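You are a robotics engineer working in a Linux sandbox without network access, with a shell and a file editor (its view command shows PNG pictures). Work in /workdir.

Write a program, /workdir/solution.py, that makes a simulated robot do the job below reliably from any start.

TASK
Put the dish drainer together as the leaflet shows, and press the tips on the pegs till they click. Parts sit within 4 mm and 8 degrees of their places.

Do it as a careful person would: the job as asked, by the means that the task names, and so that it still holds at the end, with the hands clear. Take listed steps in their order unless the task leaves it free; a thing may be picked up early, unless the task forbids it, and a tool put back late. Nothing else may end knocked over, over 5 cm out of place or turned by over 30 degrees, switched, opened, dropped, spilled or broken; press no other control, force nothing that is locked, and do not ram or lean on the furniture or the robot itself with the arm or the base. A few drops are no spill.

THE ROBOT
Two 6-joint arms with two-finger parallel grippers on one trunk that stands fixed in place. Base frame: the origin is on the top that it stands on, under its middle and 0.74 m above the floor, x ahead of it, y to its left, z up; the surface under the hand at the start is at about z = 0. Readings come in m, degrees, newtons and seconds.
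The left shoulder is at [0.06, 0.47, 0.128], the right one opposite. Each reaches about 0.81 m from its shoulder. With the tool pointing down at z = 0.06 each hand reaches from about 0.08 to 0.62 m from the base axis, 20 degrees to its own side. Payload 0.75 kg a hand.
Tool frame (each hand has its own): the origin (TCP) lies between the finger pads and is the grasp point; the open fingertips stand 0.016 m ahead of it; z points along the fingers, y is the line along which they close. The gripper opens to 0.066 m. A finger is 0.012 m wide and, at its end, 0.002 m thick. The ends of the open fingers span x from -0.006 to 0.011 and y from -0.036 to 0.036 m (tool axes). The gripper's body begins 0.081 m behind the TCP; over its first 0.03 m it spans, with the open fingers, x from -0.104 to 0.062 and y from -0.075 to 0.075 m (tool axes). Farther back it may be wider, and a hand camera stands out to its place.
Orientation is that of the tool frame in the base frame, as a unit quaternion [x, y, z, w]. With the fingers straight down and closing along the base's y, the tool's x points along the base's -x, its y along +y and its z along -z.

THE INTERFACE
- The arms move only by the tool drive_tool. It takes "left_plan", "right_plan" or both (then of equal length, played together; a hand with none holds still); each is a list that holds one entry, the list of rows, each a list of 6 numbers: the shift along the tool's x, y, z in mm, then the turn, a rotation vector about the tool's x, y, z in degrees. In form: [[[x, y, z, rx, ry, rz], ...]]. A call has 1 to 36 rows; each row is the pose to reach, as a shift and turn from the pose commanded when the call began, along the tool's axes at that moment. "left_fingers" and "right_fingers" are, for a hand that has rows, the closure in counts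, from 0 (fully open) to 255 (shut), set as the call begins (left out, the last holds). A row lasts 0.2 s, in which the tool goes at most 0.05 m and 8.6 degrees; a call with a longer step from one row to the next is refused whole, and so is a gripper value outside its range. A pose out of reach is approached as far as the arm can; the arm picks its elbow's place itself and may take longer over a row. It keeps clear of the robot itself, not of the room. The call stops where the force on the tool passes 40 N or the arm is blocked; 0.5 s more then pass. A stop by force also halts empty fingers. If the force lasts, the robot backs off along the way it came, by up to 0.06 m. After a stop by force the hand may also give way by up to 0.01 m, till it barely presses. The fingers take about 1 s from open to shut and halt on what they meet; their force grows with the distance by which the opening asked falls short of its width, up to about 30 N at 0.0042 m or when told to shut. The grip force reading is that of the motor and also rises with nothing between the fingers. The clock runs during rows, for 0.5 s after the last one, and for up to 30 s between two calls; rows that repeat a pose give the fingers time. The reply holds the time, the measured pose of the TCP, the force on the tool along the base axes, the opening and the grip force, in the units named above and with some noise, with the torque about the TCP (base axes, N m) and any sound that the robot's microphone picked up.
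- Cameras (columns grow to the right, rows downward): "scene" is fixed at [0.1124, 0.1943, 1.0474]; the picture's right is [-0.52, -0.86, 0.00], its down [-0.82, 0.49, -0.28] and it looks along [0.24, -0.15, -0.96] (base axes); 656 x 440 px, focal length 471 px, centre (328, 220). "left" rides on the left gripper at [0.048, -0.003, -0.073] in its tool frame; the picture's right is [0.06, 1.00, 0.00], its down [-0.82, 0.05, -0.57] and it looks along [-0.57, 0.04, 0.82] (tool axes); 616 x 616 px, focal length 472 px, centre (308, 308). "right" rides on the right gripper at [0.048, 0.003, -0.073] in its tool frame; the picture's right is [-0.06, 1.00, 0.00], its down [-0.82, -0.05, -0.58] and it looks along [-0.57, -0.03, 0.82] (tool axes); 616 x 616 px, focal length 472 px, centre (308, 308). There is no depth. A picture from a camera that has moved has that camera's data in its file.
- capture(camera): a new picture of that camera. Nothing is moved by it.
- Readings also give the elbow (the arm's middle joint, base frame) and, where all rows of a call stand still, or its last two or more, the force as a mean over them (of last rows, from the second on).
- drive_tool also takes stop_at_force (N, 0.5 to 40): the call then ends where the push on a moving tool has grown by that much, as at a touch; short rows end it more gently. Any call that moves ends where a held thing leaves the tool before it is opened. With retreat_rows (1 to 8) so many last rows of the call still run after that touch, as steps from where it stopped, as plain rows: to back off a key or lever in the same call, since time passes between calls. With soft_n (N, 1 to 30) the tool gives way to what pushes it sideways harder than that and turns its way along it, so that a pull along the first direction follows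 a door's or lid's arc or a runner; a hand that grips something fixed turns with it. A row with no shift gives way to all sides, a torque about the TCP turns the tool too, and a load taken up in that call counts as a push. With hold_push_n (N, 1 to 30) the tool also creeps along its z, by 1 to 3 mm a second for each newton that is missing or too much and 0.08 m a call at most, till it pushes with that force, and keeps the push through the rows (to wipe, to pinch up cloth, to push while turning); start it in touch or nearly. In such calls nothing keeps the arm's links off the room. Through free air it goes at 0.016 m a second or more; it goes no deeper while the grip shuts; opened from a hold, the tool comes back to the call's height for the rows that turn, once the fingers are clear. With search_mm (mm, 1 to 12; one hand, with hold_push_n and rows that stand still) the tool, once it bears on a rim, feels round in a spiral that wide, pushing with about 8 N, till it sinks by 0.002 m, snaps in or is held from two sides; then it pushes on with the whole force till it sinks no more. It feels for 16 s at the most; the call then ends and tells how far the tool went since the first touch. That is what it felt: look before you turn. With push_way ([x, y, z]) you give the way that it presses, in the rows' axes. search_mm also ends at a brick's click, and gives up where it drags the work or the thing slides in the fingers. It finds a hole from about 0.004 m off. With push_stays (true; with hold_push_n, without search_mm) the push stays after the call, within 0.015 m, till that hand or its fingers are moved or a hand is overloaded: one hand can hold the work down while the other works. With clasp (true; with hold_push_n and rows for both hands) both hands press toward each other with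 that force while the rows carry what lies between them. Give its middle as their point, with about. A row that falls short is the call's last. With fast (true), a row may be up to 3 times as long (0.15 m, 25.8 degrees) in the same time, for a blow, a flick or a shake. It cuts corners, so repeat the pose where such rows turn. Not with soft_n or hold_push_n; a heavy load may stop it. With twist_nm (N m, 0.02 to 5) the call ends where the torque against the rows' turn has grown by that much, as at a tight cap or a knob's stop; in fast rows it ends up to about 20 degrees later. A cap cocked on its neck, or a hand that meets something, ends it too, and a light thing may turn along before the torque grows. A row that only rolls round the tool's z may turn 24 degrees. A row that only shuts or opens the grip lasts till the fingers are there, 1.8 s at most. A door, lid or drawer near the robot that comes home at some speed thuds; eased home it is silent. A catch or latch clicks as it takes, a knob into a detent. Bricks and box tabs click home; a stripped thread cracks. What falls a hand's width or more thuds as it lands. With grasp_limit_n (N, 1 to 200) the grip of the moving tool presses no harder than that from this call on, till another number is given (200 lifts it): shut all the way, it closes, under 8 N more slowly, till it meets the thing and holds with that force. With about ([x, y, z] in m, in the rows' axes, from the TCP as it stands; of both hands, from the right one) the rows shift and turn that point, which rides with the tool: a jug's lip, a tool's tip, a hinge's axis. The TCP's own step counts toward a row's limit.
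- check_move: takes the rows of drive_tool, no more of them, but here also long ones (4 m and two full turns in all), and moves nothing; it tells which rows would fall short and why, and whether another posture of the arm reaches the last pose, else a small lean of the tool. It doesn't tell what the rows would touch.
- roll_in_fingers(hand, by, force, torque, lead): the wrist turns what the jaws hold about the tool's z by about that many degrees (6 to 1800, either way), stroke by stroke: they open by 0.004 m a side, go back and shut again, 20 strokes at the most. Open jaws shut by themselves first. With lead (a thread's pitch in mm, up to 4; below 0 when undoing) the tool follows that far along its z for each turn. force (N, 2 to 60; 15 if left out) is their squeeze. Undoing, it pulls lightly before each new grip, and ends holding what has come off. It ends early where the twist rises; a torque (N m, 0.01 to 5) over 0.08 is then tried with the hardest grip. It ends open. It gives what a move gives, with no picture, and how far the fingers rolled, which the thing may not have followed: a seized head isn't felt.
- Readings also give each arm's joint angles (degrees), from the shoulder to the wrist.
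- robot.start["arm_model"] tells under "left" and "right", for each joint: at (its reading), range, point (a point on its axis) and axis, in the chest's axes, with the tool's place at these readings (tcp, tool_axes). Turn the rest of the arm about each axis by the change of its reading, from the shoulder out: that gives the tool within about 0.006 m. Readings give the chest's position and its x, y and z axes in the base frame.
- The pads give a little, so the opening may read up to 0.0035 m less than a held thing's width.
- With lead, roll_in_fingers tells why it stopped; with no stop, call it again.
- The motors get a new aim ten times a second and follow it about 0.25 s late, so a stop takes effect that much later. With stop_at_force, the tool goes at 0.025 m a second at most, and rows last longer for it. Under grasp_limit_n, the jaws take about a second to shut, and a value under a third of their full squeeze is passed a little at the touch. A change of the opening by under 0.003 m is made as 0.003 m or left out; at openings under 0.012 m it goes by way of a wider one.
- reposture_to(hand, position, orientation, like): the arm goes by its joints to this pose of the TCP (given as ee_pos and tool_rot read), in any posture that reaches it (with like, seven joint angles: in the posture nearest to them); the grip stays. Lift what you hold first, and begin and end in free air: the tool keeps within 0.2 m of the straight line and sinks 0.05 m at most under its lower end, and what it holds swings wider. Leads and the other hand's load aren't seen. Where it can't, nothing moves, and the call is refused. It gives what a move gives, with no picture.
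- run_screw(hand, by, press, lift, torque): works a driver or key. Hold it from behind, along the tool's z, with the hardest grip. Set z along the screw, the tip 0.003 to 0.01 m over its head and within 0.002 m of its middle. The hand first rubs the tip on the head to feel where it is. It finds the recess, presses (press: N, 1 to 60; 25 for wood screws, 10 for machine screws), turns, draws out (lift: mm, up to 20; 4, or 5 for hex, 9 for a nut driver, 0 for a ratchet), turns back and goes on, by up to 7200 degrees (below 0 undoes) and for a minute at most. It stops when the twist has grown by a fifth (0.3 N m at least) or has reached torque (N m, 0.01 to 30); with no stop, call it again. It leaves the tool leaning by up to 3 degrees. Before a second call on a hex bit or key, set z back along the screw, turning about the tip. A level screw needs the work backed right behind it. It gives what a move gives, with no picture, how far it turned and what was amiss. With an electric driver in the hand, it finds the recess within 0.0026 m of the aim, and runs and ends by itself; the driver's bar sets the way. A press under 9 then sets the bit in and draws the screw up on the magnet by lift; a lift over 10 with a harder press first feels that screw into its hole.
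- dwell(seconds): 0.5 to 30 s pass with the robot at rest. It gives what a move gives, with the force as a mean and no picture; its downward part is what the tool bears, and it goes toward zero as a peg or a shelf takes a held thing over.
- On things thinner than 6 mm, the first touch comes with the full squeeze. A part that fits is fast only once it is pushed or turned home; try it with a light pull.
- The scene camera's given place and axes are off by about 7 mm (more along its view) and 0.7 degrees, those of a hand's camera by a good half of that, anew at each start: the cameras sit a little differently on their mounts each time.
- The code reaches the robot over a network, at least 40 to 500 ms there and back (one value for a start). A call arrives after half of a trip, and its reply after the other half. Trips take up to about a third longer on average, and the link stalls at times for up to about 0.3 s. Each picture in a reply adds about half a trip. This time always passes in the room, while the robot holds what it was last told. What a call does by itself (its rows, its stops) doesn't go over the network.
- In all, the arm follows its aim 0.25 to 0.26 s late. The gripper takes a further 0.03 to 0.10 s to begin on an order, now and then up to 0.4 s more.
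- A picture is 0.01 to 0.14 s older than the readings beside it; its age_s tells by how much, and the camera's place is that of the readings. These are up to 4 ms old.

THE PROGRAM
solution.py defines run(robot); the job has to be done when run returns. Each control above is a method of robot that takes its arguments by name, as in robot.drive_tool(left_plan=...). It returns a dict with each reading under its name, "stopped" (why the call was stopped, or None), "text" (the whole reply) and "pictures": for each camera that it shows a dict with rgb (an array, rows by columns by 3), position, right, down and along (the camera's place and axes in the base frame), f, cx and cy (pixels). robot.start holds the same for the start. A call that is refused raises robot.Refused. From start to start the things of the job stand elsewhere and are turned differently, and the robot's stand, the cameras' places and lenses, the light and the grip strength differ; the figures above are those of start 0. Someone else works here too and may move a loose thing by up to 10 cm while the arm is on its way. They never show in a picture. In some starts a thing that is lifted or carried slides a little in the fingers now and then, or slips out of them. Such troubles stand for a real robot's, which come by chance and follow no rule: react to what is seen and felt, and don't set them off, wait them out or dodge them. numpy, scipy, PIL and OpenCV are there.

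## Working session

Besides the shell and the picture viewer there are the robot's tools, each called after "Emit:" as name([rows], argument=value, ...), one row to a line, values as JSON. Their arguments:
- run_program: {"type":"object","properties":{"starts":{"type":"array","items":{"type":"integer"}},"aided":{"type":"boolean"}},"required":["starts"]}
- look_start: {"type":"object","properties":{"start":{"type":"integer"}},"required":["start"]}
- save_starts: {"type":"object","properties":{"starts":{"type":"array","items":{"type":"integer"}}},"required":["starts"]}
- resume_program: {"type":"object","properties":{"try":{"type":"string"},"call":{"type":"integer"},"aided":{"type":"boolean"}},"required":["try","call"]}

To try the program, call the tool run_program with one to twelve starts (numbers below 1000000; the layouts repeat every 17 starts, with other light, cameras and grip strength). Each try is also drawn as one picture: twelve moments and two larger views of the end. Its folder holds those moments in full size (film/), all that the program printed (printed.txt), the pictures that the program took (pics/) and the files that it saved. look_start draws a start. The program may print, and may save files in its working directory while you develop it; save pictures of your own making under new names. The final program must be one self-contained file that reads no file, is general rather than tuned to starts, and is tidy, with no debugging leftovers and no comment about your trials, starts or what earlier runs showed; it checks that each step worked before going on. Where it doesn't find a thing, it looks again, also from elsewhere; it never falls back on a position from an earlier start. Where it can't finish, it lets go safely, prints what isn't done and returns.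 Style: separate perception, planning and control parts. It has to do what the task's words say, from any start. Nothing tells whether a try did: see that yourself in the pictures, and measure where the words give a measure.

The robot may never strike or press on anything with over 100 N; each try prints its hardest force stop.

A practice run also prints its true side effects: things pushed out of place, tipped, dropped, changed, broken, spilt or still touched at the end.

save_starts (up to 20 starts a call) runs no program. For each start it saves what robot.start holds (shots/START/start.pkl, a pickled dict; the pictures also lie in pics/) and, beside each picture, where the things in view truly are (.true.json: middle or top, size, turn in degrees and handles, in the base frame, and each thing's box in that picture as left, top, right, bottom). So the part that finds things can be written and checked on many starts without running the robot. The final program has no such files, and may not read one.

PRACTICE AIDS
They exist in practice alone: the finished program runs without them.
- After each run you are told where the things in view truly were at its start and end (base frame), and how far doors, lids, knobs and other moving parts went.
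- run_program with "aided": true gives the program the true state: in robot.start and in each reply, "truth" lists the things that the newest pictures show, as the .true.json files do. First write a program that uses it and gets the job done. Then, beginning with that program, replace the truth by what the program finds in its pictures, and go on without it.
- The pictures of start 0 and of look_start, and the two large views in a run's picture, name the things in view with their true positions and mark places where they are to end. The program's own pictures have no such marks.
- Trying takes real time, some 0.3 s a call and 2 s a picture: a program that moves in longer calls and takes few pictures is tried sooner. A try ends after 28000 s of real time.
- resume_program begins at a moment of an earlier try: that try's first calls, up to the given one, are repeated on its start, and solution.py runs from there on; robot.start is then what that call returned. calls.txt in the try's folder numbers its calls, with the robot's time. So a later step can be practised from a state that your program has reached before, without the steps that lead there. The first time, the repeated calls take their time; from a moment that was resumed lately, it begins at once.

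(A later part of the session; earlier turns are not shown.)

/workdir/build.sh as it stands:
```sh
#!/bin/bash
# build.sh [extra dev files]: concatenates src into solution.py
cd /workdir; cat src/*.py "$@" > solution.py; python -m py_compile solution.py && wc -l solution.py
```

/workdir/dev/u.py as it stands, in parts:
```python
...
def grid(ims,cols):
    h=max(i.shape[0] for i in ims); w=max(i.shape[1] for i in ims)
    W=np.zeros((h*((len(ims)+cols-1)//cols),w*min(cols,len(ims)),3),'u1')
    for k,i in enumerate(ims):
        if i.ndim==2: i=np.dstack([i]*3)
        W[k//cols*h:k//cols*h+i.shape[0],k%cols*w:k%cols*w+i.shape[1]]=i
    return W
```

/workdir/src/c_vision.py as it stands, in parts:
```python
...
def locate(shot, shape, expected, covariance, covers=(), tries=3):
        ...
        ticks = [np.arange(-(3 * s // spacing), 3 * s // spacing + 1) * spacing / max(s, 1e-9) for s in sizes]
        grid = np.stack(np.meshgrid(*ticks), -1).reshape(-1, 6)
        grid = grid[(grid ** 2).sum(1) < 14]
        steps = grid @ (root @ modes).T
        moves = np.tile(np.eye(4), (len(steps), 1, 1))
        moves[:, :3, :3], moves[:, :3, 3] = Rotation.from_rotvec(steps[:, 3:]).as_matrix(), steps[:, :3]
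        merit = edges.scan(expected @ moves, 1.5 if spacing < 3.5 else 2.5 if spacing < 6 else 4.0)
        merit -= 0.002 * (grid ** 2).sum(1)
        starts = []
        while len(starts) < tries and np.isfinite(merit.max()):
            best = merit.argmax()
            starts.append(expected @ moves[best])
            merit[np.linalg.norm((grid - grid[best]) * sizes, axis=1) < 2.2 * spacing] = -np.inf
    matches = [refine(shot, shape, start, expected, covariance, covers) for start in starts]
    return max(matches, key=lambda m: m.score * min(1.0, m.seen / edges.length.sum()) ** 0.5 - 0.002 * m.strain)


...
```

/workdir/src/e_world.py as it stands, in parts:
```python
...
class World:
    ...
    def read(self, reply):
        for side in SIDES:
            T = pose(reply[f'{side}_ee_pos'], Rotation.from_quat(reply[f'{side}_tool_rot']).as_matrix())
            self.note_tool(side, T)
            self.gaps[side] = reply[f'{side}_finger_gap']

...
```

```bash
cd /workdir; mv src/j_job.py old/j_job_stale.py; cat dev/harness.py; cat dev/e5.py; cat dev/see.py; cut -c1-230 runs/014_start1/log.txt | head -90
```

```text
# ---------------------------------------------------------------- dev harness
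import pickle, time, sys, traceback, os
np.set_printoptions(precision=2, suppress=True, linewidth=220)
LOGF = open('log.txt', 'w')
T0 = time.time()
def note(*a):
    print(*a, file=LOGF, flush=True)
log = note
CALLS, MOVES, SEEN, META, ROB = [], [], [], [], []
class Counted:
    def __init__(s, robot, n=0): s.robot, s.n, s.start, s.Refused, s.truth, s.t = robot, n, robot.start, robot.Refused, robot.start.get('truth'), 0
    def __getattr__(s, k):
        if k.startswith('__'): raise AttributeError(k)
        f = getattr(s.robot, k)
        def g(**kw):
            s.n += 1
            try: r = f(**kw)
            except s.Refused as e: log('   REFUSED', s.n, k, e); raise
            if r.get('truth'): s.truth = r['truth']
            s.t = r.get('t', s.t)
            extra = [l for l in r['text'].split('\n') if l and not l.startswith(('left_', 'right_', 'chest', 't:', 'left joints', 'right joints'))]
            if k != 'capture' and (extra or r.get('stopped')): log('   call', s.n, k, r.get('stopped'), extra)
            return r
        return g
_call = Arm.call
def call(self, control, **a):
    try: _call(self, control, **a)
    finally:
        r, s = self.reply, self.side
        CALLS.append((ROB[0].n, s, r['t'], self.aim_is_sure, self.aim.copy(), self.world.belief.angles[s].copy(), r[s + '_force'], r[s + '_ft_torque'], r[s + '_finger_gap'], self.world.load(s), r[s + '_joint angles']))
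Arm.call = call
_locate = locate
QUIET = [0]
def locate(shot, shape, expected, covariance, covers=(), *a, **k):
    m = _locate(shot, shape, expected, covariance, covers, *a, **k)
    if QUIET[0] or not hasattr(shot, 'number'): return m
    names = {id(v): n for n, v in SHAPES.items()}
    d = step_of(inverse(expected) @ m.M)
    if m.seen > 0: log('     pic', shot.number, shot.camera, names[id(shape)], 'score %.2f seen %.0f share %.2f strain %.1f' % (m.score, m.seen, m.share, m.strain), d[:3] * 1000, np.degrees(d[3:]))
    SEEN.append((shot.number, names[id(shape)], expected, covariance, m.M, m.score, [(names.get(id(c)), T) for c, T in covers if id(c) in names]))
    return m
_sightings = sightings
def sightings(world, shot, rest, *a, **k):
    QUIET[0] += 1
    try: out = _sightings(world, shot, rest, *a, **k)
    finally: QUIET[0] -= 1
    log('     search', shot.number, shot.camera, rest.kind, ' '.join('%.2f/%.2f(%.0f,%.0f,%.0f)' % (m.score, m.share, *T[:2, 3] * 1000, yaw_of(T)) for m, T in out[:4]))
    return out
_develop = World.develop
NPIC = [0]
def develop(self, camera, picture):
    shot = _develop(self, camera, picture); NPIC[0] += 1; shot.number = NPIC[0]
    cv2.imwrite('s%03d.png' % shot.number, shot.rgb[..., ::-1])
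    META.append((shot.number, {k: v for k, v in picture.items() if k != 'rgb'}, camera, cv2.imencode('.png', shot.blocked)[1], self.pose('picture'), ROB[0].n, ROB[0].truth, {n: (self.kinds[n], self.pose(n)) for n in self.known()}, {s: (self.belief.joints(s), self.gaps[s]) for s in SIDES}))
    return shot
World.develop = develop
def flush():
    pickle.dump((META, SEEN), open('seen.pkl', 'wb')); pickle.dump((MOVES, CALLS), open('moves.pkl', 'wb'))
def show(tag, arm, goal, point=(0, 0, 0)):
    log(' ', tag, 'c%d t%.0f' % (ROB[0].n, arm.reply['t']), 'miss', (apply(arm.tool, point) - apply(goal, point)) * 1000, np.degrees(turn_vector(arm.tool[:3, :3] @ goal[:3, :3].T)).round(1), 'F', arm.reply[arm.side + '_force'], 'gap', arm.reply[arm.side + '_finger_gap'])
def checkpoint(job):
    w = job.world; n = ROB[0].n
    state = dict(start={k: v for k, v in ROB[0].start.items()}, n=n,
                 belief={k: v for k, v in vars(w.belief).items() if k != 'linkages'},
                 world={k: v for k, v in vars(w).items() if k not in ('linkages', 'belief')},
                 arms={s: {k: v for k, v in vars(a).items() if k not in ('robot', 'world', 'linkage', 'planner')} for s, a in job.crew.arms.items()},
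                 fitted={k: (s.parent, s.local, s.depth / MM) for k, s in job.fitted.items()})
    pickle.dump(state, open('ck%d.pkl' % n, 'wb')); log('CHECKPOINT', n, 'real %.0f' % (time.time() - T0), 'sim %.0f' % ROB[0].t); flush()
def make_job(robot):
    robot = Counted(robot); ROB[:] = [robot]
    if robot.start.get('t', 1) == 0 and 'arm_model' in robot.start: return Job(robot)
    state = pickle.load(open(open('/workdir/dev/resume.txt').read().strip(), 'rb'))
    robot.start, robot.n = state['start'], state['n']
    job = Job(robot); vars(job.world.belief).update(state['belief']); vars(job.world).update(state['world'])
    for s, a in job.crew.arms.items(): vars(a).update(state['arms'][s])
    job.__dict__.update(state.get('job', {}))
    job.fitted = {k: Seat(*v) for k, v in state['fitted'].items()}
    return job
def run(robot):
    job = make_job(robot)
    try: job.do()
    except Failed as trouble: print('Not finished:', trouble); log('NOT FINISHED', trouble)
    except Exception: log(traceback.format_exc()); raise
    finally:
        log('END real %.0f sim %.0f calls %d pics %d' % (time.time() - T0, ROB[0].t, ROB[0].n, NPIC[0])); flush()
OFFS=[(.0025,0),(0,-.0025),(-.002,.002)]*3
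def put(self):
    self.carry(); arm, rim = self.arm, self.seat.depth
    arm.slide(self.over_seat(rim + 0.01), 0.006); self.measure(True)
    off = OFFS.pop(0)
    arm.slide(self.over_seat(rim + 0.002, off), 0.004); arm.settle(self.over_seat(rim + 0.002, off), 0.0009, self.foot)
    show('over', arm, self.over_seat(rim), self.foot)
    way = arm.linkage.tool(arm.aim)[:3, :3].T @ -UP
    try: arm.send([arm.aim] * 3, hold_push_n=25 if self.kind == 'tip' else 6, search_mm=5, push_way=way.round(3).tolist())
    except Failed as e: log(e)
    show('searched', arm, self.over_seat(0), self.foot)
    self.crew.look(other(self.side)); self.measure(False)
    show('measured', arm, self.over_seat(0), self.foot)
    arm.send([arm.aim] * 3)
    show('still', arm, self.over_seat(0), self.foot)
    arm.lose_aim()
    self.release()
Errand.put = put
# see.py RUN pics... [-k scale] [-c kind] [-n] : overlays of fitted poses -> v/a.png
import sys
from lib import *
def runpath(r): return sorted(glob.glob(f'/workdir/runs/{r}*'))[0]
def getshot(run,meta):
    n,p,cam,blk,T=meta[:5]
    S=Shot(dict(p,rgb=cv2.imread(f'{run}/s{n:03d}.png')[...,::-1].copy())); S.blocked=cv2.imdecode(blk,0); S.camera=cam; S.number=n; S.T=T
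    return S
if __name__=='__main__':
    a=sys.argv[1:]; opt={}
    for f in ('-k','-c','-cols','-w'):
        if f in a: i=a.index(f); opt[f]=a[i+1]; del a[i:i+2]
    plain='-n' in a; a=[x for x in a if x!='-n']
    run=runpath(a[0]); META,SEEN=pickle.load(open(run+'/seen.pkl','rb')); M={m[0]:m for m in META}; ims=[]
    for n in map(int,a[1:]):
        S=getshot(run,M[n]); its={}
        for s in SEEN:
            if s[0]==n: its[(s[1],tuple(s[2][:3,3].round(2)))]=s
        its=list(its.values()); k=float(opt.get('-k',1))
        c=[s for s in its if s[1]==opt.get('-c')]
        if c:
            uv=S.project(apply(c[-1][4],SHAPES[c[-1][1]].vertices)); mid=(uv.min(0)+uv.max(0))/2; h=max(40,(uv.max(0)-uv.min(0)).max()*.65); W=int(opt.get('-w',400)); k=W/(2*h)
        im=overlay(S,[] if plain else [(SHAPES[s[1]],s[4]) for s in its],k,.7) if k>=1 else cv2.resize(overlay(S,[] if plain else [(SHAPES[s[1]],s[4]) for s in its],1,.7),None,fx=k,fy=k,interpolation=cv2.INTER_AREA)
        if c: im=cv2.warpAffine(im,np.array([[1,0,W/2-mid[0]*k],[0,1,W/2-mid[1]*k]]).round(),(W,W))
        cv2.putText(im,str(n),(3,14),0,.5,(255,255,0),1); ims.append(im)
    save(grid(ims,int(opt.get('-cols',3))))
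CHECKPOINT 226 real 325 sim 0
     pic 1 scene base score 0.48 seen 1570 share 0.50 strain 0.9 [-1.52 -0.53 -0.68] [-0.01  0.03  0.09]
     pic 1 scene leaflet score 0.41 seen 3239 share 1.00 strain 3.5 [ 0.02 -0.87  1.22] [-0.15 -0.07 -0.07]
     pic 1 scene hoop holder score 0.41 seen 102 share 0.13 strain 0.8 [ 0.42  2.23 -0.39] [ 0.05 -0.   -0.11]
     pic 1 scene peg holder score 0.70 seen 550 share 0.80 strain 0.9 [1.66 0.59 0.01] [-0.    0.02 -0.65]
     pic 1 scene tip score 0.45 seen 42 share 1.00 strain 0.0 [ 0.39  0.29 -0.06] [ 0.01 -0.01  0.01]
===== peg 3 right lean 30 cost 0.6
     pic 2 right peg holder score 0.57 seen 1214 share 0.30 strain 2.3 [ 0.38 -0.34 -0.67] [-0.23  0.01 -0.75]
     pic 2 right peg score 0.53 seen 749 share 0.89 strain 1.3 [-0.05  0.43  0.1 ] [-0.43 -0.16  0.02]
  at c232 t447 miss [ 0.68  1.23 -0.44] [0.1 0.1 0. ] F [-7.3, -3.3, -0.2] gap 0.0329
  closed c233 t448 miss [ 1.38  1.23 -0.35] [ 0.1 -0.1  0.2] F [-7.3, -4.2, 0.1] gap 0.0131
     pic 3 right peg score 0.61 seen 830 share 0.77 strain 1.7 [-0.04  0.85  1.3 ] [ 1.15  0.23 -0.01]
     pic 4 right base score 0.63 seen 1120 share 0.06 strain 0.4 [-0.11 -0.88  0.12] [-0.05 -0.01 -0.07]
     pic 4 right peg score 0.71 seen 834 share 0.77 strain 0.1 [-0.1  -0.15  0.15] [0.05 0.13 0.  ]
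     pic 5 left base score 0.50 seen 5305 share 0.82 strain 0.4 [-0.28 -0.27  0.09] [-0.04  0.04  0.14]
     pic 5 left peg score 0.54 seen 413 share 0.95 strain 1.2 [-0.67 -0.23 -0.5 ] [-0.14 -0.05 -0.01]
  rel sd [0.33 0.68 0.47] {'base': [None, 0.49688317348327266], 'peg 3': [0.7063175698385464, 0.5385541776455499]}
  over c245 t476 miss [ 2.22 -0.05  3.38] [ 0.   0.2 -0.1] F [1.1, 10.5, 1.6] gap 0.0131
   call 246 drive_tool None ['the right tool went since the first touch: [-0.0009, -0.0023, -0.0017]']
  searched c246 t495 miss [ 1.38  3.96 -1.36] [ 3.  -0.1  0.3] F [-0.1, 9.1, 8.8] gap 0.0131
     pic 7 right base score 0.63 seen 1095 share 0.06 strain 0.7 [ 0.64 -0.91 -0.16] [-0.   -0.   -0.22]
     pic 7 right peg score 0.72 seen 728 share 0.67 strain 4.0 [ 0.43 -2.42  2.07] [-1.43 -0.12 -0.  ]
     pic 8 left base score 0.50 seen 5147 share 0.80 strain 0.1 [ 0.16 -0.15 -0.08] [ 0.    0.   -0.02]
     pic 8 left peg score 0.53 seen 343 share 0.87 strain 0.1 [ 0.24 -0.01  0.  ] [-0.04 -0.05  0.01]
  rel sd [0.4  0.78 0.49] {'base': [None, 0.4999277312982064], 'peg 3': [0.7181300825152778, 0.5298842121802058]}
  measured c249 t495 miss [0.34 1.37 0.37] [1.6 0.7 0.5] F [-0.1, 9.1, 8.8] gap 0.0131
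  still c250 t498 miss [0.67 0.9  0.37] [1.5 0.6 0.5] F [-0.1, 8.8, 8.5] gap 0.0131
  open c251 t499 miss [0.77 0.9  0.17] [1.5 0.6 0.5] F [-0.5, -2.7, -1.8] gap 0.0231
     pic 9 left base score 0.51 seen 5196 share 0.81 strain 0.0 [-0.03 -0.08 -0.02] [-0.    0.01 -0.  ]
     pic 9 left peg score 0.78 seen 356 share 0.90 strain 4.0 [-0.01 -0.24  2.63] [-2.22  2.8   0.  ]
final peg 3 0.7804779283832702 [-0.01 -0.25  2.62 -2.21  2.78  0.  ]
CHECKPOINT 253 real 394 sim 501
     pic 10 scene base score 0.51 seen 1468 share 0.51 strain 0.3 [-0.09  0.43 -0.52] [ 0.   -0.01 -0.09]
     pic 10 scene leaflet score 0.41 seen 3243 share 1.00 strain 3.6 [ 0.01 -0.87  1.21] [-0.16 -0.07 -0.08]
     pic 10 scene hoop holder score 0.56 seen 515 share 0.62 strain 1.0 [-0.12  2.41 -0.71] [0.07 0.03 0.12]
     pic 10 scene peg holder score 0.67 seen 598 share 0.87 strain 0.4 [1.53 0.63 0.03] [-0.    0.01 -0.08]
     pic 10 scene tip score 0.47 seen 45 share 1.00 strain 0.0 [-0.17  0.13 -0.09] [ 0.  0. -0.]
     pic 10 scene tip score 0.45 seen 42 share 1.00 strain 0.0 [ 0.34  0.3  -0.07] [ 0.01 -0.01  0.01]
     pic 10 scene tip score 0.30 seen 48 share 1.00 strain 0.0 [ 0.36  0.4  -0.02] [ 0.01 -0.01  0.  ]
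===== peg 2 right lean 30 cost 0.6
     pic 11 right peg holder score 0.63 seen 560 share 0.14 strain 0.2 [-0.12 -0.44 -0.22] [-0.03 -0.02  0.09]
     pic 11 right peg score 0.49 seen 702 share 0.85 strain 0.7 [0.01 0.07 0.36] [-0.27 -0.23 -0.01]
  at c260 t512 miss [ 0.3  -0.92 -1.03] [-0.2 -0.1  0. ] F [-7.2, -5.2, 0.0] gap 0.0331
  closed c261 t514 miss [ 1.65  0.29 -0.19] [ 0.2 -0.5 -0. ] F [-2.5, -2.2, 0.9] gap 0.013
     pic 12 right peg score 0.58 seen 841 share 0.77 strain 1.6 [0.07 1.99 0.9 ] [ 0.91  0.67 -0.02]
     pic 13 right base score 0.66 seen 1639 share 0.08 strain 0.2 [ 0.02 -0.44  0.04] [-0.05 -0.   -0.16]
     pic 13 right peg score 0.77 seen 842 share 0.77 strain 0.1 [0.31 0.3  0.13] [ 0.24 -0.11  0.  ]
     pic 14 left base score 0.49 seen 5158 share 0.71 strain 2.6 [-0.11  0.72  0.43] [ 0.12 -0.04 -0.07]
     pic 14 left peg score 0.64 seen 490 share 0.93 strain 3.0 [-0.57 -0.9  -0.28] [-0.25 -0.02 -0.05]
  rel sd [0.64 0.33 0.36] {'base': [None, 0.48987448196329975], 'peg 2': [0.7706921126767994, 0.6370770025438628]}
  over c272 t533 miss [ 0.09 -2.09  1.01] [ 0.1 -0.1  0.2] F [-0.4, -4.8, -2.2] gap 0.013
   call 273 drive_tool None ['the right tool went since the first touch: [0.0008, 0.0029, -0.0017]']
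  searched c273 t552 miss [ 2.52 10.49 -1.43] [ 3.3 -1.   0.3] F [1.3, 11.6, 8.8] gap 0.0131
     pic 16 right base score 0.61 seen 1835 share 0.10 strain 1.0 [ 1.43 -0.08  0.07] [-0.04 -0.03 -0.22]
     pic 16 right peg score 0.79 seen 779 share 0.70 strain 12.2 [ 6.66 -6.11  2.49] [-3.69 -3.89 -0.  ]
     pic 17 left base score 0.48 seen 4939 share 0.68 strain 1.1 [ 0.37 -0.08 -0.06] [ 0.06 -0.04 -0.01]
     pic 17 left peg score 0.64 seen 383 share 0.81 strain 2.0 [0.26 0.3  0.1 ] [-0.2  -0.09 -0.02]
  rel sd [0.59 0.31 0.42] {'base': [None, 0.48241655326520233], 'peg 2': [0.7931417194613568, 0.6387393172097305]}
  measured c276 t552 miss [-0.16  1.13  0.22] [-2.   0.9  0.2] F [1.3, 11.6, 8.8] gap 0.0131
  still c277 t555 miss [0.1  0.95 0.36] [-2.   0.9  0.2] F [1.4, 9.1, 9.6] gap 0.0131
  open c278 t557 miss [0.5  0.28 0.17] [-2.1  0.8  0.2] F [-0.1, -0.3, 0.3] gap 0.0231
     pic 18 left base score 0.48 seen 5206 share 0.72 strain 0.8 [-0.11  0.04 -0.01] [ 0.05 -0.02  0.03]
     pic 18 left peg score 0.72 seen 430 share 0.89 strain 3.8 [ 0.16 -0.27  3.19] [-1.61 -2.74  0.  ]
final peg 2 0.7183465945802231 [ 0.17 -0.27  3.18 -1.6  -2.73  0.  ]
CHECKPOINT 280 real 458 sim 559
     pic 19 scene base score 0.49 seen 1730 share 0.52 strain 0.8 [-1.07 -0.21 -0.8 ] [-0.01  0.01 -0.1 ]
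     pic 19 scene leaflet score 0.41 seen 3236 share 1.00 strain 3.6 [ 0.   -0.89  1.24] [-0.16 -0.07 -0.08]
     pic 19 scene hoop holder score 0.59 seen 548 share 0.65 strain 1.0 [-0.11  2.33 -0.75] [0.08 0.04 0.2 ]
     pic 19 scene peg holder score 0.64 seen 642 share 0.93 strain 0.7 [1.92 1.03 0.17] [ 0.01 -0.    0.04]
     pic 19 scene tip score 0.46 seen 45 share 1.00 strain 0.0 [-0.17  0.23 -0.13] [ 0.01  0.   -0.  ]
     pic 19 scene tip score 0.45 seen 42 share 1.00 strain 0.0 [ 0.37  0.29 -0.06] [ 0.01 -0.01  0.01]
     pic 19 scene tip score 0.33 seen 48 share 1.00 strain 0.0 [ 0.47 -0.02  0.05] [-0.   -0.01  0.  ]
===== peg 1 right lean 10 cost 0.1
     pic 20 right peg holder score 0.66 seen 725 share 0.18 strain 1.0 [ 0.48  0.01 -0.45] [-0.1  -0.03  0.18]
     pic 20 right peg score 0.58 seen 631 share 0.92 strain 5.1 [-0.51  0.46  0.65] [ 0.2   0.28 -0.02]
  at c288 t571 miss [-0.66 -0.1   0.29] [ 0.1  0.1 -0.1] F [-0.4, -0.6, 3.1] gap 0.0331
  closed c289 t572 miss [-0.24  0.28  0.16] [ 0.2 -0.1 -0.1] F [2.2, 1.9, 5.1] gap 0.013
     pic 21 right peg score 0.54 seen 700 share 0.80 strain 0.9 [-0.04 -0.38  1.1 ] [ 0.09  0.28 -0.  ]
     pic 22 right base score 0.55 seen 2400 share 0.24 strain 0.6 [ 0.84 -0.19  0.35] [-0.03 -0.03 -0.04]
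     pic 22 right peg score 0.72 seen 700 share 0.80 strain 0.0 [ 0.04  0.1  -0.05] [ 0.06  0.   -0.  ]
     pic 23 left base score 0.51 seen 4406 share 0.59 strain 1.6 [-0.54 -0.38 -0.12] [-0.05 -0.02  0.14]
     pic 23 left peg score 0.52 seen 437 share 0.93 strain 2.2 [ 0.04 -0.17  0.17] [0.1  0.01 0.01]
  rel sd [0.14 0.13 0.19] {'base': [0.5506537305188217, 0.5119261897288824], 'peg 1': [0.7159016611208352, 0.5232822519747794]}
  over c298 t588 miss [-1.35  1.43  1.64] [-0.1  0.2 -0.2] F [0.8, 0.0, 2.2] gap 0.013
   call 299 drive_tool None ['the right tool went since the first touch: [-0.0011, 0.0033, -0.0017]']
  searched c299 t607 miss [ 0.93  6.62 -1.55] [ 0.4 -1.3 -1.1] F [0.0, -14.7, 9.3] gap 0.0132
     pic 25 right base score 0.49 seen 2338 share 0.22 strain 0.3 [ 0.42 -0.16  0.1 ] [-0.02 -0.04 -0.03]
     pic 25 right peg score 0.73 seen 681 share 0.71 strain 6.6 [ 5.34 -2.69  1.93] [-1.61 -3.35  0.  ]
     pic 26 left base score 0.51 seen 4350 share 0.58 strain 0.3 [-0.22 -0.11 -0.16] [-0.02 -0.01  0.03]
     pic 26 left peg score 0.52 seen 345 share 0.79 strain 0.3 [-0.04  0.02 -0.12] [-0.05 -0.03 -0.  ]
```

```bash
cd /workdir; cut -c1-200 runs/014_start1/log.txt | sed -n '91,300p' | grep -v 'scene' | grep -v ' base score'; cat runs/014_start1/calls.txt | tail -5; ls runs/014_start1 | head -80 | tr '\n' ' '
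```

```text
  rel sd [0.15 0.14 0.17] {'base': [0.4923909865001879, 0.5063862850271295], 'peg 1': [0.729289774741158, 0.5181420886197375]}
  measured c302 t607 miss [0.47 0.47 0.04] [-3.3 -1.1 -1.1] F [0.0, -14.7, 9.3] gap 0.0132
  still c303 t609 miss [1.04 0.45 0.15] [-3.4 -1.2 -1.1] F [0.4, -13.4, 10.3] gap 0.0132
  open c304 t610 miss [-5.72  1.83 -8.28] [-3.8 -0.4 -0.8] F [1.5, -2.9, 3.0] gap 0.0234
     pic 27 left peg score 0.58 seen 391 share 0.87 strain 4.9 [ 0.6   0.55 -1.26] [ 3.75 -1.54  0.01]
final peg 1 0.5776196823517817 [ 0.6   0.55 -1.26  3.73 -1.53  0.  ]
CHECKPOINT 306 real 521 sim 613
===== tip 3 right lean 30 cost 3.2
     pic 29 right tip score 0.80 seen 334 share 1.00 strain 2.4 [-1.33  1.54 -0.95] [0.   0.04 0.  ]
  at c313 t624 miss [ 0.15 -0.37  0.01] [-0.1  0.3 -0. ] F [-3.8, -6.4, 2.2] gap 0.0382
  closed c314 t626 miss [2.69 0.45 1.3 ] [ 0.3 -0.3 -0.3] F [-4.8, -4.4, 1.1] gap 0.017
     pic 30 right tip score 0.52 seen 253 share 0.60 strain 1.7 [ 0.69 -1.21 -0.97] [-1.15  0.26 -0.  ]
     pic 31 right peg score 0.71 seen 615 share 0.63 strain 2.8 [ 0.77 -0.76 -2.25] [ 0.78  0.53 -0.06]
     pic 31 right tip score 0.74 seen 277 share 0.64 strain 0.4 [-0.06  0.86 -0.02] [ 1.19 -0.02  0.  ]
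     pic 32 left peg score 0.60 seen 393 share 0.89 strain 1.1 [ 0.09 -0.39  0.19] [-0.22 -0.09  0.01]
     pic 32 left tip score 0.51 seen 188 share 0.97 strain 4.3 [ 0.45  0.24 -0.85] [-0.21  0.11 -0.02]
  rel sd [0.26 0.13 0.17] {'base': [None, 0.4669269546749519], 'peg 3': [0.7063869248374565, 0.6033634723769058], 'tip 3': [0.7437008879239384, 0.505646474287812]}
  over c327 t651 miss [2.72 0.35 2.7 ] [-0.   0.1 -0.3] F [-1.9, -9.0, -3.8] gap 0.019
   call 328 drive_tool stopped in row 3 (right hand): it sank and bears again, or is held from two sides; the commanded pose is now the measured one ['the right tool went since the first touch: [-0.00
the right arm stopped: stopped in row 3 (right hand): it sank and bears again, or is held from two sides; the commanded pose is now the measured one
  searched c328 t664 miss [-0.61 12.93  2.61] [ 4.6 -0.4 -0.1] F [-0.7, -4.7, -1.7] gap 0.0191
     pic 34 right peg score 0.16 seen 702 share 0.59 strain 3.6 [ 0.43 -2.48 -0.45] [ 0.1  -0.11  0.62]
     pic 34 right peg score 0.84 seen 466 share 0.34 strain 6.3 [-1.31  2.54 -0.34] [-3.92 -3.84 -0.34]
     pic 34 right tip score 0.84 seen 280 share 0.65 strain 1.5 [-1.24 -0.34  0.7 ] [-0.11  2.   -0.  ]
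     pic 35 left peg score 0.65 seen 274 share 0.63 strain 0.6 [0.13 0.22 0.4 ] [ 0.26  0.11 -0.  ]
     pic 35 left tip score 0.64 seen 193 share 0.99 strain 5.9 [ 0.59  0.18 -0.96] [-0.09  0.16 -0.01]
  rel sd [0.28 0.13 0.21] {'base': [None, 0.4650052299218828], 'peg 3': [0.8404665384629328, 0.6478216443202808], 'tip 3': [0.8351676975245061, 0.6422675236345753]}
  measured c331 t664 miss [0.09 0.54 2.88] [ 8.3  1.3 -0.3] F [-0.7, -4.7, -1.7] gap 0.0191
  still c332 t667 miss [0.32 0.39 2.93] [ 8.3  1.4 -0.3] F [1.2, 6.5, 2.8] gap 0.0191
  open c333 t668 miss [0.78 1.13 3.48] [ 8.5  1.1 -0.4] F [1.7, 7.7, 2.1] gap 0.0281
     pic 36 left peg score 0.39 seen 216 share 0.49 strain 1.6 [-0.18 -0.23 -0.03] [-0.06  0.04  0.01]
     pic 36 left peg score 0.83 seen 211 share 0.48 strain 0.4 [0.37 0.04 0.24] [ 0.63 -1.17 -0.  ]
     pic 36 left tip score 0.71 seen 186 share 1.00 strain 24.8 [-13.91  -0.63   5.14] [  2.09 -11.17   0.  ]
     pic 36 left tip score 0.75 seen 190 share 0.99 strain 21.0 [-13.85  -0.48   4.98] [  2.93 -12.19   0.  ]
final tip 3 0.747069322915809 [-2.54 -0.02  6.3   2.6  -4.91 -0.  ]
CHECKPOINT 335 real 594 sim 670
===== tip 2 right lean 30 cost 3.3
     pic 38 right tip score 0.79 seen 346 share 1.00 strain 5.2 [-0.67  1.48 -1.52] [0.04 0.08 0.01]
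  at c343 t683 miss [-1.42  0.59 -0.85] [-0.3 -0.   0. ] F [1.5, 2.3, 3.7] gap 0.0381
  closed c346 t686 miss [-2.48 -1.4  -1.86] [-0.2  0.6 -0.3] F [-2.0, -1.0, 1.9] gap 0.0169
     pic 39 right tip score 0.49 seen 235 share 0.57 strain 5.4 [-1.32 -1.79 -1.15] [ 1.61 -0.57 -0.  ]
     pic 40 right peg score 0.61 seen 611 share 0.63 strain 9.9 [ 2.14 -1.67 -3.72] [0.56 1.68 0.14]
     pic 40 right tip score 0.74 seen 256 share 0.62 strain 0.8 [-0.32 -1.13 -0.29] [-1.04  0.26 -0.  ]
     pic 41 left peg score 0.55 seen 310 share 0.84 strain 2.8 [-0.09 -0.23  0.2 ] [-0.02 -0.15  0.05]
     pic 41 left tip score 0.58 seen 162 share 0.97 strain 0.9 [ 0.18 -0.06 -0.39] [ 0.05  0.11 -0.  ]
  rel sd [0.25 0.23 0.21] {'base': [None, 0.4956090291904285], 'peg 2': [0.6135581704777268, 0.5499345898124394], 'tip 2': [0.7425758662002105, 0.5821352567347189]}
  over c361 t714 miss [-0.24 -3.58  1.9 ] [-0.3  0.   0.2] F [-2.4, -12.7, -2.2] gap 0.0189
   call 362 drive_tool None ['the right tool went since the first touch: [0.0012, 0.0053, -0.0047]']
  searched c362 t732 miss [1.9  7.78 0.4 ] [ 3.1 -0.8  0.9] F [-2.9, -3.6, 11.6] gap 0.0189
     pic 43 right peg score 0.75 seen 462 share 0.35 strain 16.0 [-4.37  4.27  0.48] [-0.06 -0.09 -0.57]
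     pic 43 right tip score 0.81 seen 260 share 0.63 strain 0.8 [-0.9   0.6  -0.07] [-0.05  0.37 -0.  ]
     pic 44 left peg score 0.43 seen 178 share 0.48 strain 3.6 [ 0.13  0.35 -0.02] [ 0.02  0.13 -0.09]
     pic 44 left peg score 0.84 seen 175 share 0.48 strain 0.5 [-0.22  0.15  0.32] [-1.59 -0.19 -0.  ]
     pic 44 left tip score 0.66 seen 149 share 0.93 strain 2.3 [-0.46 -0.92 -0.14] [-0.05  0.08  0.05]
  rel sd [3.01 1.93 1.26] {'base': [None, 0.5067926997342934], 'peg 2': [0.7546564233612646, 0.8391919417065015], 'tip 2': [0.8112583461684902, 0.6640935641499748]}
  measured c365 t732 miss [ 0.41  4.14 -0.02] [ 3.9 -2.3  1.1] F [-2.9, -3.6, 11.6] gap 0.0189
  still c366 t735 miss [2.31 3.96 0.03] [ 3.8 -2.5  1. ] F [-3.0, -4.5, 11.4] gap 0.0189
   call 367 drive_tool None ["right hand out of reach, approached as far as the arm can: row 1 (row 1: the arm can't take that pose from this posture; short by 0.0 m and 4.0 degrees)"]
FAILED the right arm stopped: out of reach
NOT FINISHED the right arm stopped: out of reach
END real 689 sim 737 calls 367 pics 44
363 732.0 s capture
364 732.2 s capture
365 732.9 s capture
366 734.6 s drive_tool
367 736.9 s drive_tool
calls.txt ck226.pkl ck253.pkl ck280.pkl ck306.pkl ck335.pkl film film.png log.txt moves.pkl pics printed.txt s001.png s002.png s003.png s004.png s005.png s006.png s007.png s008.png s009.png s010.png s011.png s012.png s013.png s014.png s015.png s016.png s017.png s018.png s019.png s020.png s021.png s022.png s023.png s024.png s025.png s026.png s027.png s028.png s029.png s030.png s031.png s032.png s033.png s034.png s035.png s036.png s037.png s038.png s039.png s040.png s041.png s042.png s043.png s044.png seen.pkl solution.py 
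```

```bash
cd /workdir; grep -E '^(=====|  over|  tap|  wiggle|  down|final|  press|clicked)' runs/013_start2/log.txt | sed -E 's/ c[0-9]+ t[0-9]+ miss//; s/ gap.*//; s/  +/ /g' | cut -c1-110
```

```text
===== hoop 3 left lean 0 cost 0.0
 over [-0.68 -0.2 2.79] [0.2 0.2 0. ] F [-2.7, 10.1, -4.0]
 tap [ 0.12 0.96 -8.11] [-0. -0. -0.1] F [0.6, -3.3, 2.1]
 down [-0.15 -0.53 -0.73] [-0.2 0. -0. ] F [0.7, -1.2, 8.2]
final hoop 3 0.6229709019105392 [-0.1 0.03 0.58 0.75 3.18 -0.05]
===== hoop 1 left lean 12 cost 0.1
 over [0.02 0.72 2.28] [0.1 0.1 0. ] F [2.3, -4.5, 1.7]
 tap [ 0.06 1.2 -8.4 ] [ 0.2 0.1 -0.2] F [-0.5, -0.7, 2.8]
 down [-1.06 -0.37 -0.8 ] [ 0.1 0.3 -0.1] F [1.4, -1.6, 8.1]
final hoop 1 0.6542238217761134 [-0.18 -0.07 -0.47 -0.05 -0.33 -0.26]
===== hoop 2 left lean 12 cost 0.1
 over [-0.31 0.09 4.35] [-0.1 -0.1 0.1] F [0.1, -2.3, 3.5]
 tap [-0.8 0.29 -6.61] [-0.1 0.1 -0.1] F [0.1, -1.7, 3.4]
 down [-1.1 -0.43 -0.22] [-0.3 0.2 -0.2] F [1.7, -1.6, 8.0]
final hoop 2 0.5948328144487717 [-0.34 -0.12 -0.3 -0.33 0.18 -0.19]
===== hoop 4 left lean 0 cost 0.0
 over [0.5 0.55 3.59] [ 0.2 -0.1 0.2] F [-3.4, 6.1, -3.6]
 tap [-0.21 -0.75 -4.37] [-0.2 -0. 0.2] F [0.8, -1.9, 4.5]
 down [ 0.23 -0.7 -2.67] [-0.1 -0. 0. ] F [0.9, -0.7, 3.1]
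final hoop 4 0.5817909299305137 [ 0.44 0.24 -0.32 -1.12 -0.28 0.19]
===== cup right lean 40 cost 1.3
 over [ 0.2 -0.67 2.46] [-0.2 0.1 0.1] F [4.1, 6.7, -0.4]
 tap [ 0.35 -0.62 -8.89] [-0.2 0.1 -0.1] F [2.3, 4.1, 3.0]
 down [0.72 1.54 0.81] [ 0.3 0.2 -0.2] F [3.1, 2.3, 8.4]
final cup 0.774223449482377 [ 1.25 0.48 0.81 -0.1 -0.11 -0.35]
===== divider right lean 70 cost 4.7
 over [ 0.61 -0.28 3.23] [-0.1 -0.1 0. ] F [-1.6, -12.1, -3.8]
 tap [ 0.57 -1.01 -7.68] [-0.2 -0.1 -0.2] F [3.2, 17.1, 1.5]
 down [ 0.89 -0.57 54.86] [-0.3 -0.2 0.1] F [1.4, 6.3, 2.5]
 down [ 0.6 -0.64 32.73] [-0.3 -0.1 0.1] F [1.1, 5.9, 2.7]
 down [ 1.11 -0.29 14.66] [ 0. -0.1 -0.1] F [0.1, 1.4, 3.7]
 down [ 1.21 -0.18 -1.4 ] [-0. -0. -0.] F [0.0, 2.6, 4.1]
final divider 0.7275789177950972 [ 0.1 1.05 -1.28 -0.1 -0.57 -0.05]
===== peg 3 right lean 30 cost 0.6
 over [-0.69 -0.23 1.09] [-0.1 0.1 -0. ] F [4.4, 15.9, 1.3]
 tap [ 0.69 1.7 -6.07] [ 0.5 -0.2 0.1] F [0.4, 5.8, 3.8]
 down [0.56 1.13 0.65] [ 0.7 -0.2 -0.1] F [0.9, 3.1, 4.0]
final peg 3 0.7025425265027568 [-0.83 -0.04 -1.71 0.33 1.06 0. ]
===== peg 2 right lean 20 cost 0.3
 over [0.04 0.52 2.69] [-0. -0. 0.2] F [-3.3, -5.0, -4.2]
 tap [ 2.27 4.05 -2.13] [ 0.8 -0.5 0. ] F [7.9, 13.7, 6.4]
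 wiggle [ 1.06 2.21 -6.71] [ 0.3 -0.1 -0.2] F [7.7, 13.0, 1.6]
 down [2.57 3.01 0.77] [ 0.5 -0.5 0. ] F [4.6, 7.8, 2.2]
final peg 2 0.4837660103248637 [ 0.11 -0.08 -2.53 0.11 2.68 0. ]
===== peg 1 right lean 10 cost 0.1
 over [-0.05 1.26 3.64] [ 0.2 -0. 0.2] F [2.8, 6.1, 3.6]
 tap [-0.21 -1. -6.51] [-0.2 -0.2 -0.3] F [-1.3, -5.0, -0.4]
 down [-0.25 0.45 0.92] [ 0.2 -0.1 -0.1] F [-0.8, 0.6, 4.6]
final peg 1 0.5976475374646905 [-0.78 -0.38 -0.86 0.84 1.99 0. ]
===== tip 3 left lean 30 cost 2.9
 over [-0.4 0.29 3.08] [ 0. 0.2 -0.2] F [4.6, -5.6, 0.1]
 tap [ 2.65 -3.8 0.67] [-1.2 -0.7 0.2] F [0.4, -1.1, 9.3]
 wiggle [ 1.8 -3.39 1.12] [-0.9 -0.8 -0. ] F [5.4, -4.0, 4.6]
 wiggle [ 2.74 -3.13 0.77] [-1.1 -0.8 -0. ] F [5.4, -4.5, 4.3]
 over [ 0.08 -0.37 2.97] [0.1 0.2 0.2] F [0.3, -0.6, -6.0]
 tap [ 1.83 -3.59 -1.07] [-1. -0.6 0. ] F [-0.9, -1.6, 7.4]
 wiggle [ 0.84 -1.6 -1.55] [-0.8 -0.7 -0.2] F [4.7, -5.4, 2.3]
 wiggle [ 2.73 -2.25 -1.89] [-0.7 -0.7 -0.1] F [5.9, -5.1, 1.5]
 over [0.19 0.11 3.62] [-0. -0.2 -0.3] F [5.7, -5.8, 0.2]
 tap [ 2.41 -1.8 -2.4 ] [-0.5 -0.8 -0. ] F [2.3, -1.6, 6.0]
 wiggle [ 1.09 -1.29 -2.65] [-0.3 -0.5 0.2] F [5.4, -4.2, 1.8]
 wiggle [ 1.54 -1.32 -2.69] [-0.3 -0.6 0.1] F [5.1, -5.1, 2.9]
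 over [-0.03 -0.28 3.32] [-0. -0.2 -0. ] F [-0.4, -0.8, -5.5]
 tap [ 1.48 -2.58 -2.81] [-0.6 -0.6 -0.1] F [0.1, -1.2, 6.7]
 wiggle [ 2. -0.75 -2.6 ] [-0.3 -0.3 0. ] F [5.9, -5.0, 2.2]
 wiggle [ 2.12 -1.34 -2.68] [-0.5 -0.3 0.2] F [5.8, -5.2, 2.0]
 over [ 0.66 -0.04 2.67] [ 0.3 -0.1 0.2] F [-3.7, 7.7, -3.3]
 tap [ 0.33 -1.5 -4.84] [-0.6 -0.1 -0. ] F [-1.2, -1.6, 6.4]
 press 4 [-2.12 0.52 3.7 ] [ 0.1 0.5 -0.4] F [0.1, -2.5, 7.3]
 press 8 [-2.49 0.5 2.96] [ 0. 0.6 -0.4] F [-0.6, -1.6, 11.7]
 press 12 [-1.26 1.36 2.24] [ 0.3 0.4 -0.4] F [1.8, -1.9, 16.7]
 press 16 [-1.05 1.66 1.38] [ 0.4 0.3 -0.4] F [0.5, -1.6, 21.3]
 press 20 [-1.44 3.98 -3.02] [ 0.9 0.8 -0.6] F [0.1, -1.4, 23.5]
clicked True
final tip 3 0.8189074595649699 [ 0.22 0.8 -0.04 0.59 1.19 0. ]
===== tip 1 right lean 20 cost 2.5
 over [ 0.16 -0.79 2.76] [-0.2 0. 0.1] F [-1.2, -1.7, -1.5]
 tap [3.02 4.44 0.06] [ 1.4 -0.8 -0.1] F [6.8, 8.7, 10.3]
 wiggle [2.13 2.02 0.2 ] [ 0.8 -0.8 0.1] F [6.8, 11.2, 4.9]
 wiggle [3.59 1.52 0.17] [ 0.5 -0.7 -0.2] F [7.2, 10.7, 5.5]
 over [0.6 0.06 2.38] [-0. -0. 0.] F [6.3, 10.1, 2.0]
 tap [1.66 1.48 0.1 ] [ 0.6 -0.4 -0.1] F [8.7, 12.6, 5.7]
 wiggle [1.11 0.69 0.4 ] [ 0.7 -0.6 0.1] F [3.6, 5.4, 3.0]
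 wiggle [2.82 1.25 0.29] [ 0.6 -0.6 -0.2] F [8.6, 11.0, 5.5]
 over [0.98 0.98 3.7 ] [ 0.2 -0.2 -0.1] F [5.7, 8.5, 3.1]
 tap [0.89 3.29 0.88] [ 1.4 -0.6 0. ] F [6.0, 10.4, 10.9]
 wiggle [-0.25 2.03 1.04] [ 1. -0.6 0.2] F [0.3, 0.1, 3.2]
 wiggle [0.59 1.54 1.14] [ 1. -0.7 0.2] F [3.0, 4.8, 5.0]
 over [0.58 0.08 1.87] [-0. -0.2 -0. ] F [7.8, 11.7, 2.9]
 tap [1.37 4.4 0.99] [ 1.2 -0.6 0.4] F [4.5, 7.0, 9.8]
 wiggle [0.11 0.94 1.03] [ 0.7 -0.4 0.2] F [-0.1, -2.1, 1.0]
 wiggle [2.42 1.35 1.14] [ 0.8 -0.6 0.2] F [7.9, 11.9, 6.3]
 over [ 0.02 -0.03 3.01] [ 0.1 0.2 -0.2] F [-7.2, -15.0, -4.2]
 tap [0.93 2.96 0.31] [ 1. -0.8 0.1] F [8.3, 13.0, 6.9]
 wiggle [0.64 2.96 0.21] [ 1. -0.8 0.2] F [7.6, 12.5, 6.0]
 wiggle [0.36 1.34 0.38] [ 0.7 -0.7 0.1] F [3.0, 3.3, 2.9]
 over [-0.27 0.55 3.26] [-0.2 -0.1 0. ] F [-9.4, -15.2, -4.2]
 tap [ 0.85 2.79 -1.59] [ 0.5 -0.4 0.1] F [7.9, 13.6, 6.6]
 wiggle [ 0.25 0.42 -2.41] [ 0.3 -0.2 -0. ] F [-2.5, -5.5, 0.4]
 wiggle [ 1.61 0.43 -2.31] [ 0.4 -0.3 -0. ] F [1.4, 1.7, 2.3]
```

View /workdir/runs/013_start1/film.png

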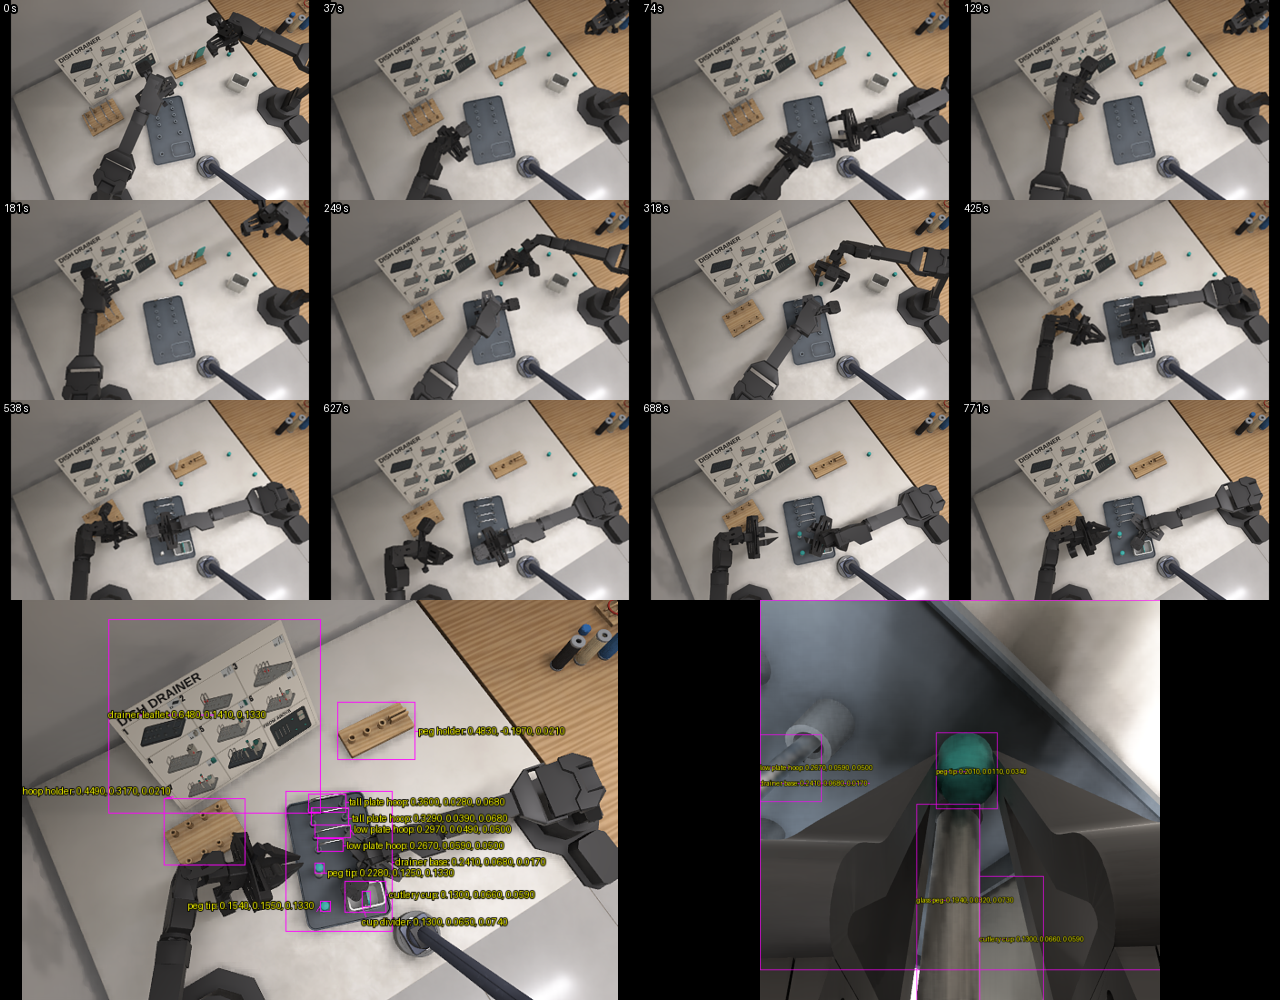

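```bash
cd /workdir; cat dev/lib.py; ls shots | tr '\n' ' '; grep -c . runs/013_start1/log.txt; grep CHECKPOINT runs/013_start1/log.txt; cat runs/013_start1/calls.txt | awk '{print $4}' | sort | uniq -c
```

```text
import glob,os
os.environ.setdefault('OMP_NUM_THREADS','1')
from u import *
for _f in sorted(glob.glob('/workdir/src/*.py')): exec(compile(open(_f).read(),_f,'exec'))
def overlay(shot,items,k=1,gam=.7,covers=()):
    im=cv2.resize((255*(shot.rgb/255.)**gam).astype('u1'),None,fx=k,fy=k,interpolation=cv2.INTER_CUBIC)
    for j,(shape,M) in enumerate(items):
        e=Edges(shot,shape,M,[it for i,it in enumerate(items) if i!=j]+list(covers),1200)
        for u,v in (shot.project(apply(M,e.points))+.5)*k-.5: cv2.circle(im,(int(round(u)),int(round(v))),0 if k<2 else 1,[(255,0,0),(0,160,255),(255,0,255),(255,255,0)][j%4],-1)
    return im
def readT(r,s): return pose(r[s+'_ee_pos'],Rot.from_quat(r[s+'_tool_rot']).as_matrix())
KIND = {'drainer base': 'base', 'tall plate hoop': 'tall hoop', 'low plate hoop': 'low hoop', 'glass peg': 'peg', 'cutlery cup': 'cup', 'cup divider': 'divider', 'peg tip': 'tip', 'peg holder': 'peg holder', 'hoop holder': 'hoop holder', 'drainer leaflet': 'leaflet'}
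def truth(s):
    out=[]
    for cam in ('scene','left','right'):
        for t in json.load(open(f'/workdir/shots/{s}/pics/000_{cam}.true.json'))['things']:
            if not any(o['name']==t['name'] and o['centre']==t['centre'] for o in out): out.append(t)
    return out
class Fake:
    def __init__(s,n): s.start=pickle.load(open(f'/workdir/shots/{n}/start.pkl','rb'))
def trueworld(s):
    world=World(Fake(s)); n=0
    for t in truth(s):
        k = KIND.get(t['name']); T = upright(*t['centre'][:2], t['yaw'])
        if k in ('base', 'hoop holder', 'peg holder', 'cup', 'leaflet'): world.add(k, k, None, T, flat_spread(3, 1.5))
        if k == 'tip': world.add('tip %d' % n, k, None, T, flat_spread(3, 0)); n += 1
    if 'hoop holder' in world.kinds:
      for i, (k, x) in enumerate(HOLDER_HOOPS): world.add('hoop %d' % i, k, 'hoop holder', pose((x * MM, 0, HOLDER_Z * MM)), spread(.4, (.3, 1.2, .3)))
    if 'peg holder' in world.kinds:
      for i, x in enumerate(HOLDER_PEGS): world.add('peg %d' % i, 'peg', 'peg holder', pose((x * MM, 0, HOLDER_Z * MM)), spread(.4, (1, 1, .01)))
      world.add('divider', 'divider', 'peg holder', pose((HOLDER_DIVIDER * MM, 0, HOLDER_Z * MM)), spread((1.5,.5,.5), (1.5, .5, .5)))
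    return world
0 1 10 11 12 13 14 15 16 2 3 4 5 6 7 8 9 427
CHECKPOINT 47 real 77 sim 100
CHECKPOINT 77 real 131 sim 161
CHECKPOINT 108 real 194 sim 222
CHECKPOINT 134 real 236 sim 266
CHECKPOINT 159 real 280 sim 317
CHECKPOINT 184 real 324 sim 361
CHECKPOINT 226 real 410 sim 436
CHECKPOINT 253 real 458 sim 483
CHECKPOINT 286 real 518 sim 540
CHECKPOINT 321 real 575 sim 594
CHECKPOINT 348 real 633 sim 639
CHECKPOINT 376 real 697 sim 687
     92 capture
    335 drive_tool
      2 reposture_to
```

```bash
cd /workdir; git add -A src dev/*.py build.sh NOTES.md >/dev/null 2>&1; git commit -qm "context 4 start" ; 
python - <<'EOF'
import re
p='src/c_vision.py'; s=open(p).read()
s=s.replace("""        starts = []
        while len(starts) < tries and np.isfinite(merit.max()):
            best = merit.argmax()
            starts.append(expected @ moves[best])
""","""        starts = [expected] * (tries > 1)
        for _ in range(tries):
            best = merit.argmax()
            if np.isfinite(merit[best]) and (tries == 1 or grid[best].any()):
                starts.append(expected @ moves[best])
""")
open(p,'w').write(s)
EOF
grep -E '^(=====|  closed)' runs/013_start2/log.txt runs/013_start1/log.txt -h | sed -E 's/.*gap//' | tr '\n' ' ' | cut -c1-1500; echo; grep -h "   call" runs/013*/log.txt | cut -c1-300; grep -h -i "heard\|stopped" runs/01[0-2]*/log.txt | cut -c1-300 | head -20
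```

```text
===== hoop 3 left lean 0 cost 0.0  0.003 ===== hoop 1 left lean 12 cost 0.1  0.003 ===== hoop 2 left lean 12 cost 0.1  0.003 ===== hoop 4 left lean 0 cost 0.0  0.003 ===== cup right lean 40 cost 1.3  0.0512 ===== divider right lean 70 cost 4.7  0.003 ===== peg 3 right lean 30 cost 0.6  0.0132 ===== peg 2 right lean 20 cost 0.3  0.0129 ===== peg 1 right lean 10 cost 0.1  0.0129 ===== tip 3 left lean 30 cost 2.9  0.0165 ===== tip 1 right lean 20 cost 2.5  0.0168 ===== hoop 3 left lean 12 cost 0.1  0.0047 ===== hoop 1 left lean 0 cost 0.0  0.0027 ===== hoop 4 left lean 12 cost 0.2  0.0046 ===== hoop 2 left lean 0 cost 0.0  0.0046 ===== cup right lean 10 cost 0.1  0.0512 ===== divider right lean 40 cost 1.6  0.0029 ===== peg 3 right lean 30 cost 0.6  0.0132 ===== peg 2 right lean 30 cost 0.6  0.0131 ===== peg 1 right lean 10 cost 0.1  0.0131 ===== tip 3 right lean 30 cost 3.0  0.017 ===== tip 1 right lean 30 cost 3.0  0.017 ===== tip 2 right lean 0 cost 1.7  0.0168 

   call 344 drive_tool None ['heard: snap']
   call 372 drive_tool None ['heard: snap']
   call 429 drive_tool stopped in row 2 (right hand): the force on the tool passed its limit at 45 N (the readings are from after the stop); the commanded pose is now the measured one ['stops so far: 1, the hardest at 45 N', 'stopped in row 2 (right hand): the force on the tool passed its limit at 4
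   call 348 drive_tool None ['heard: snap']bash: git: command not found
```

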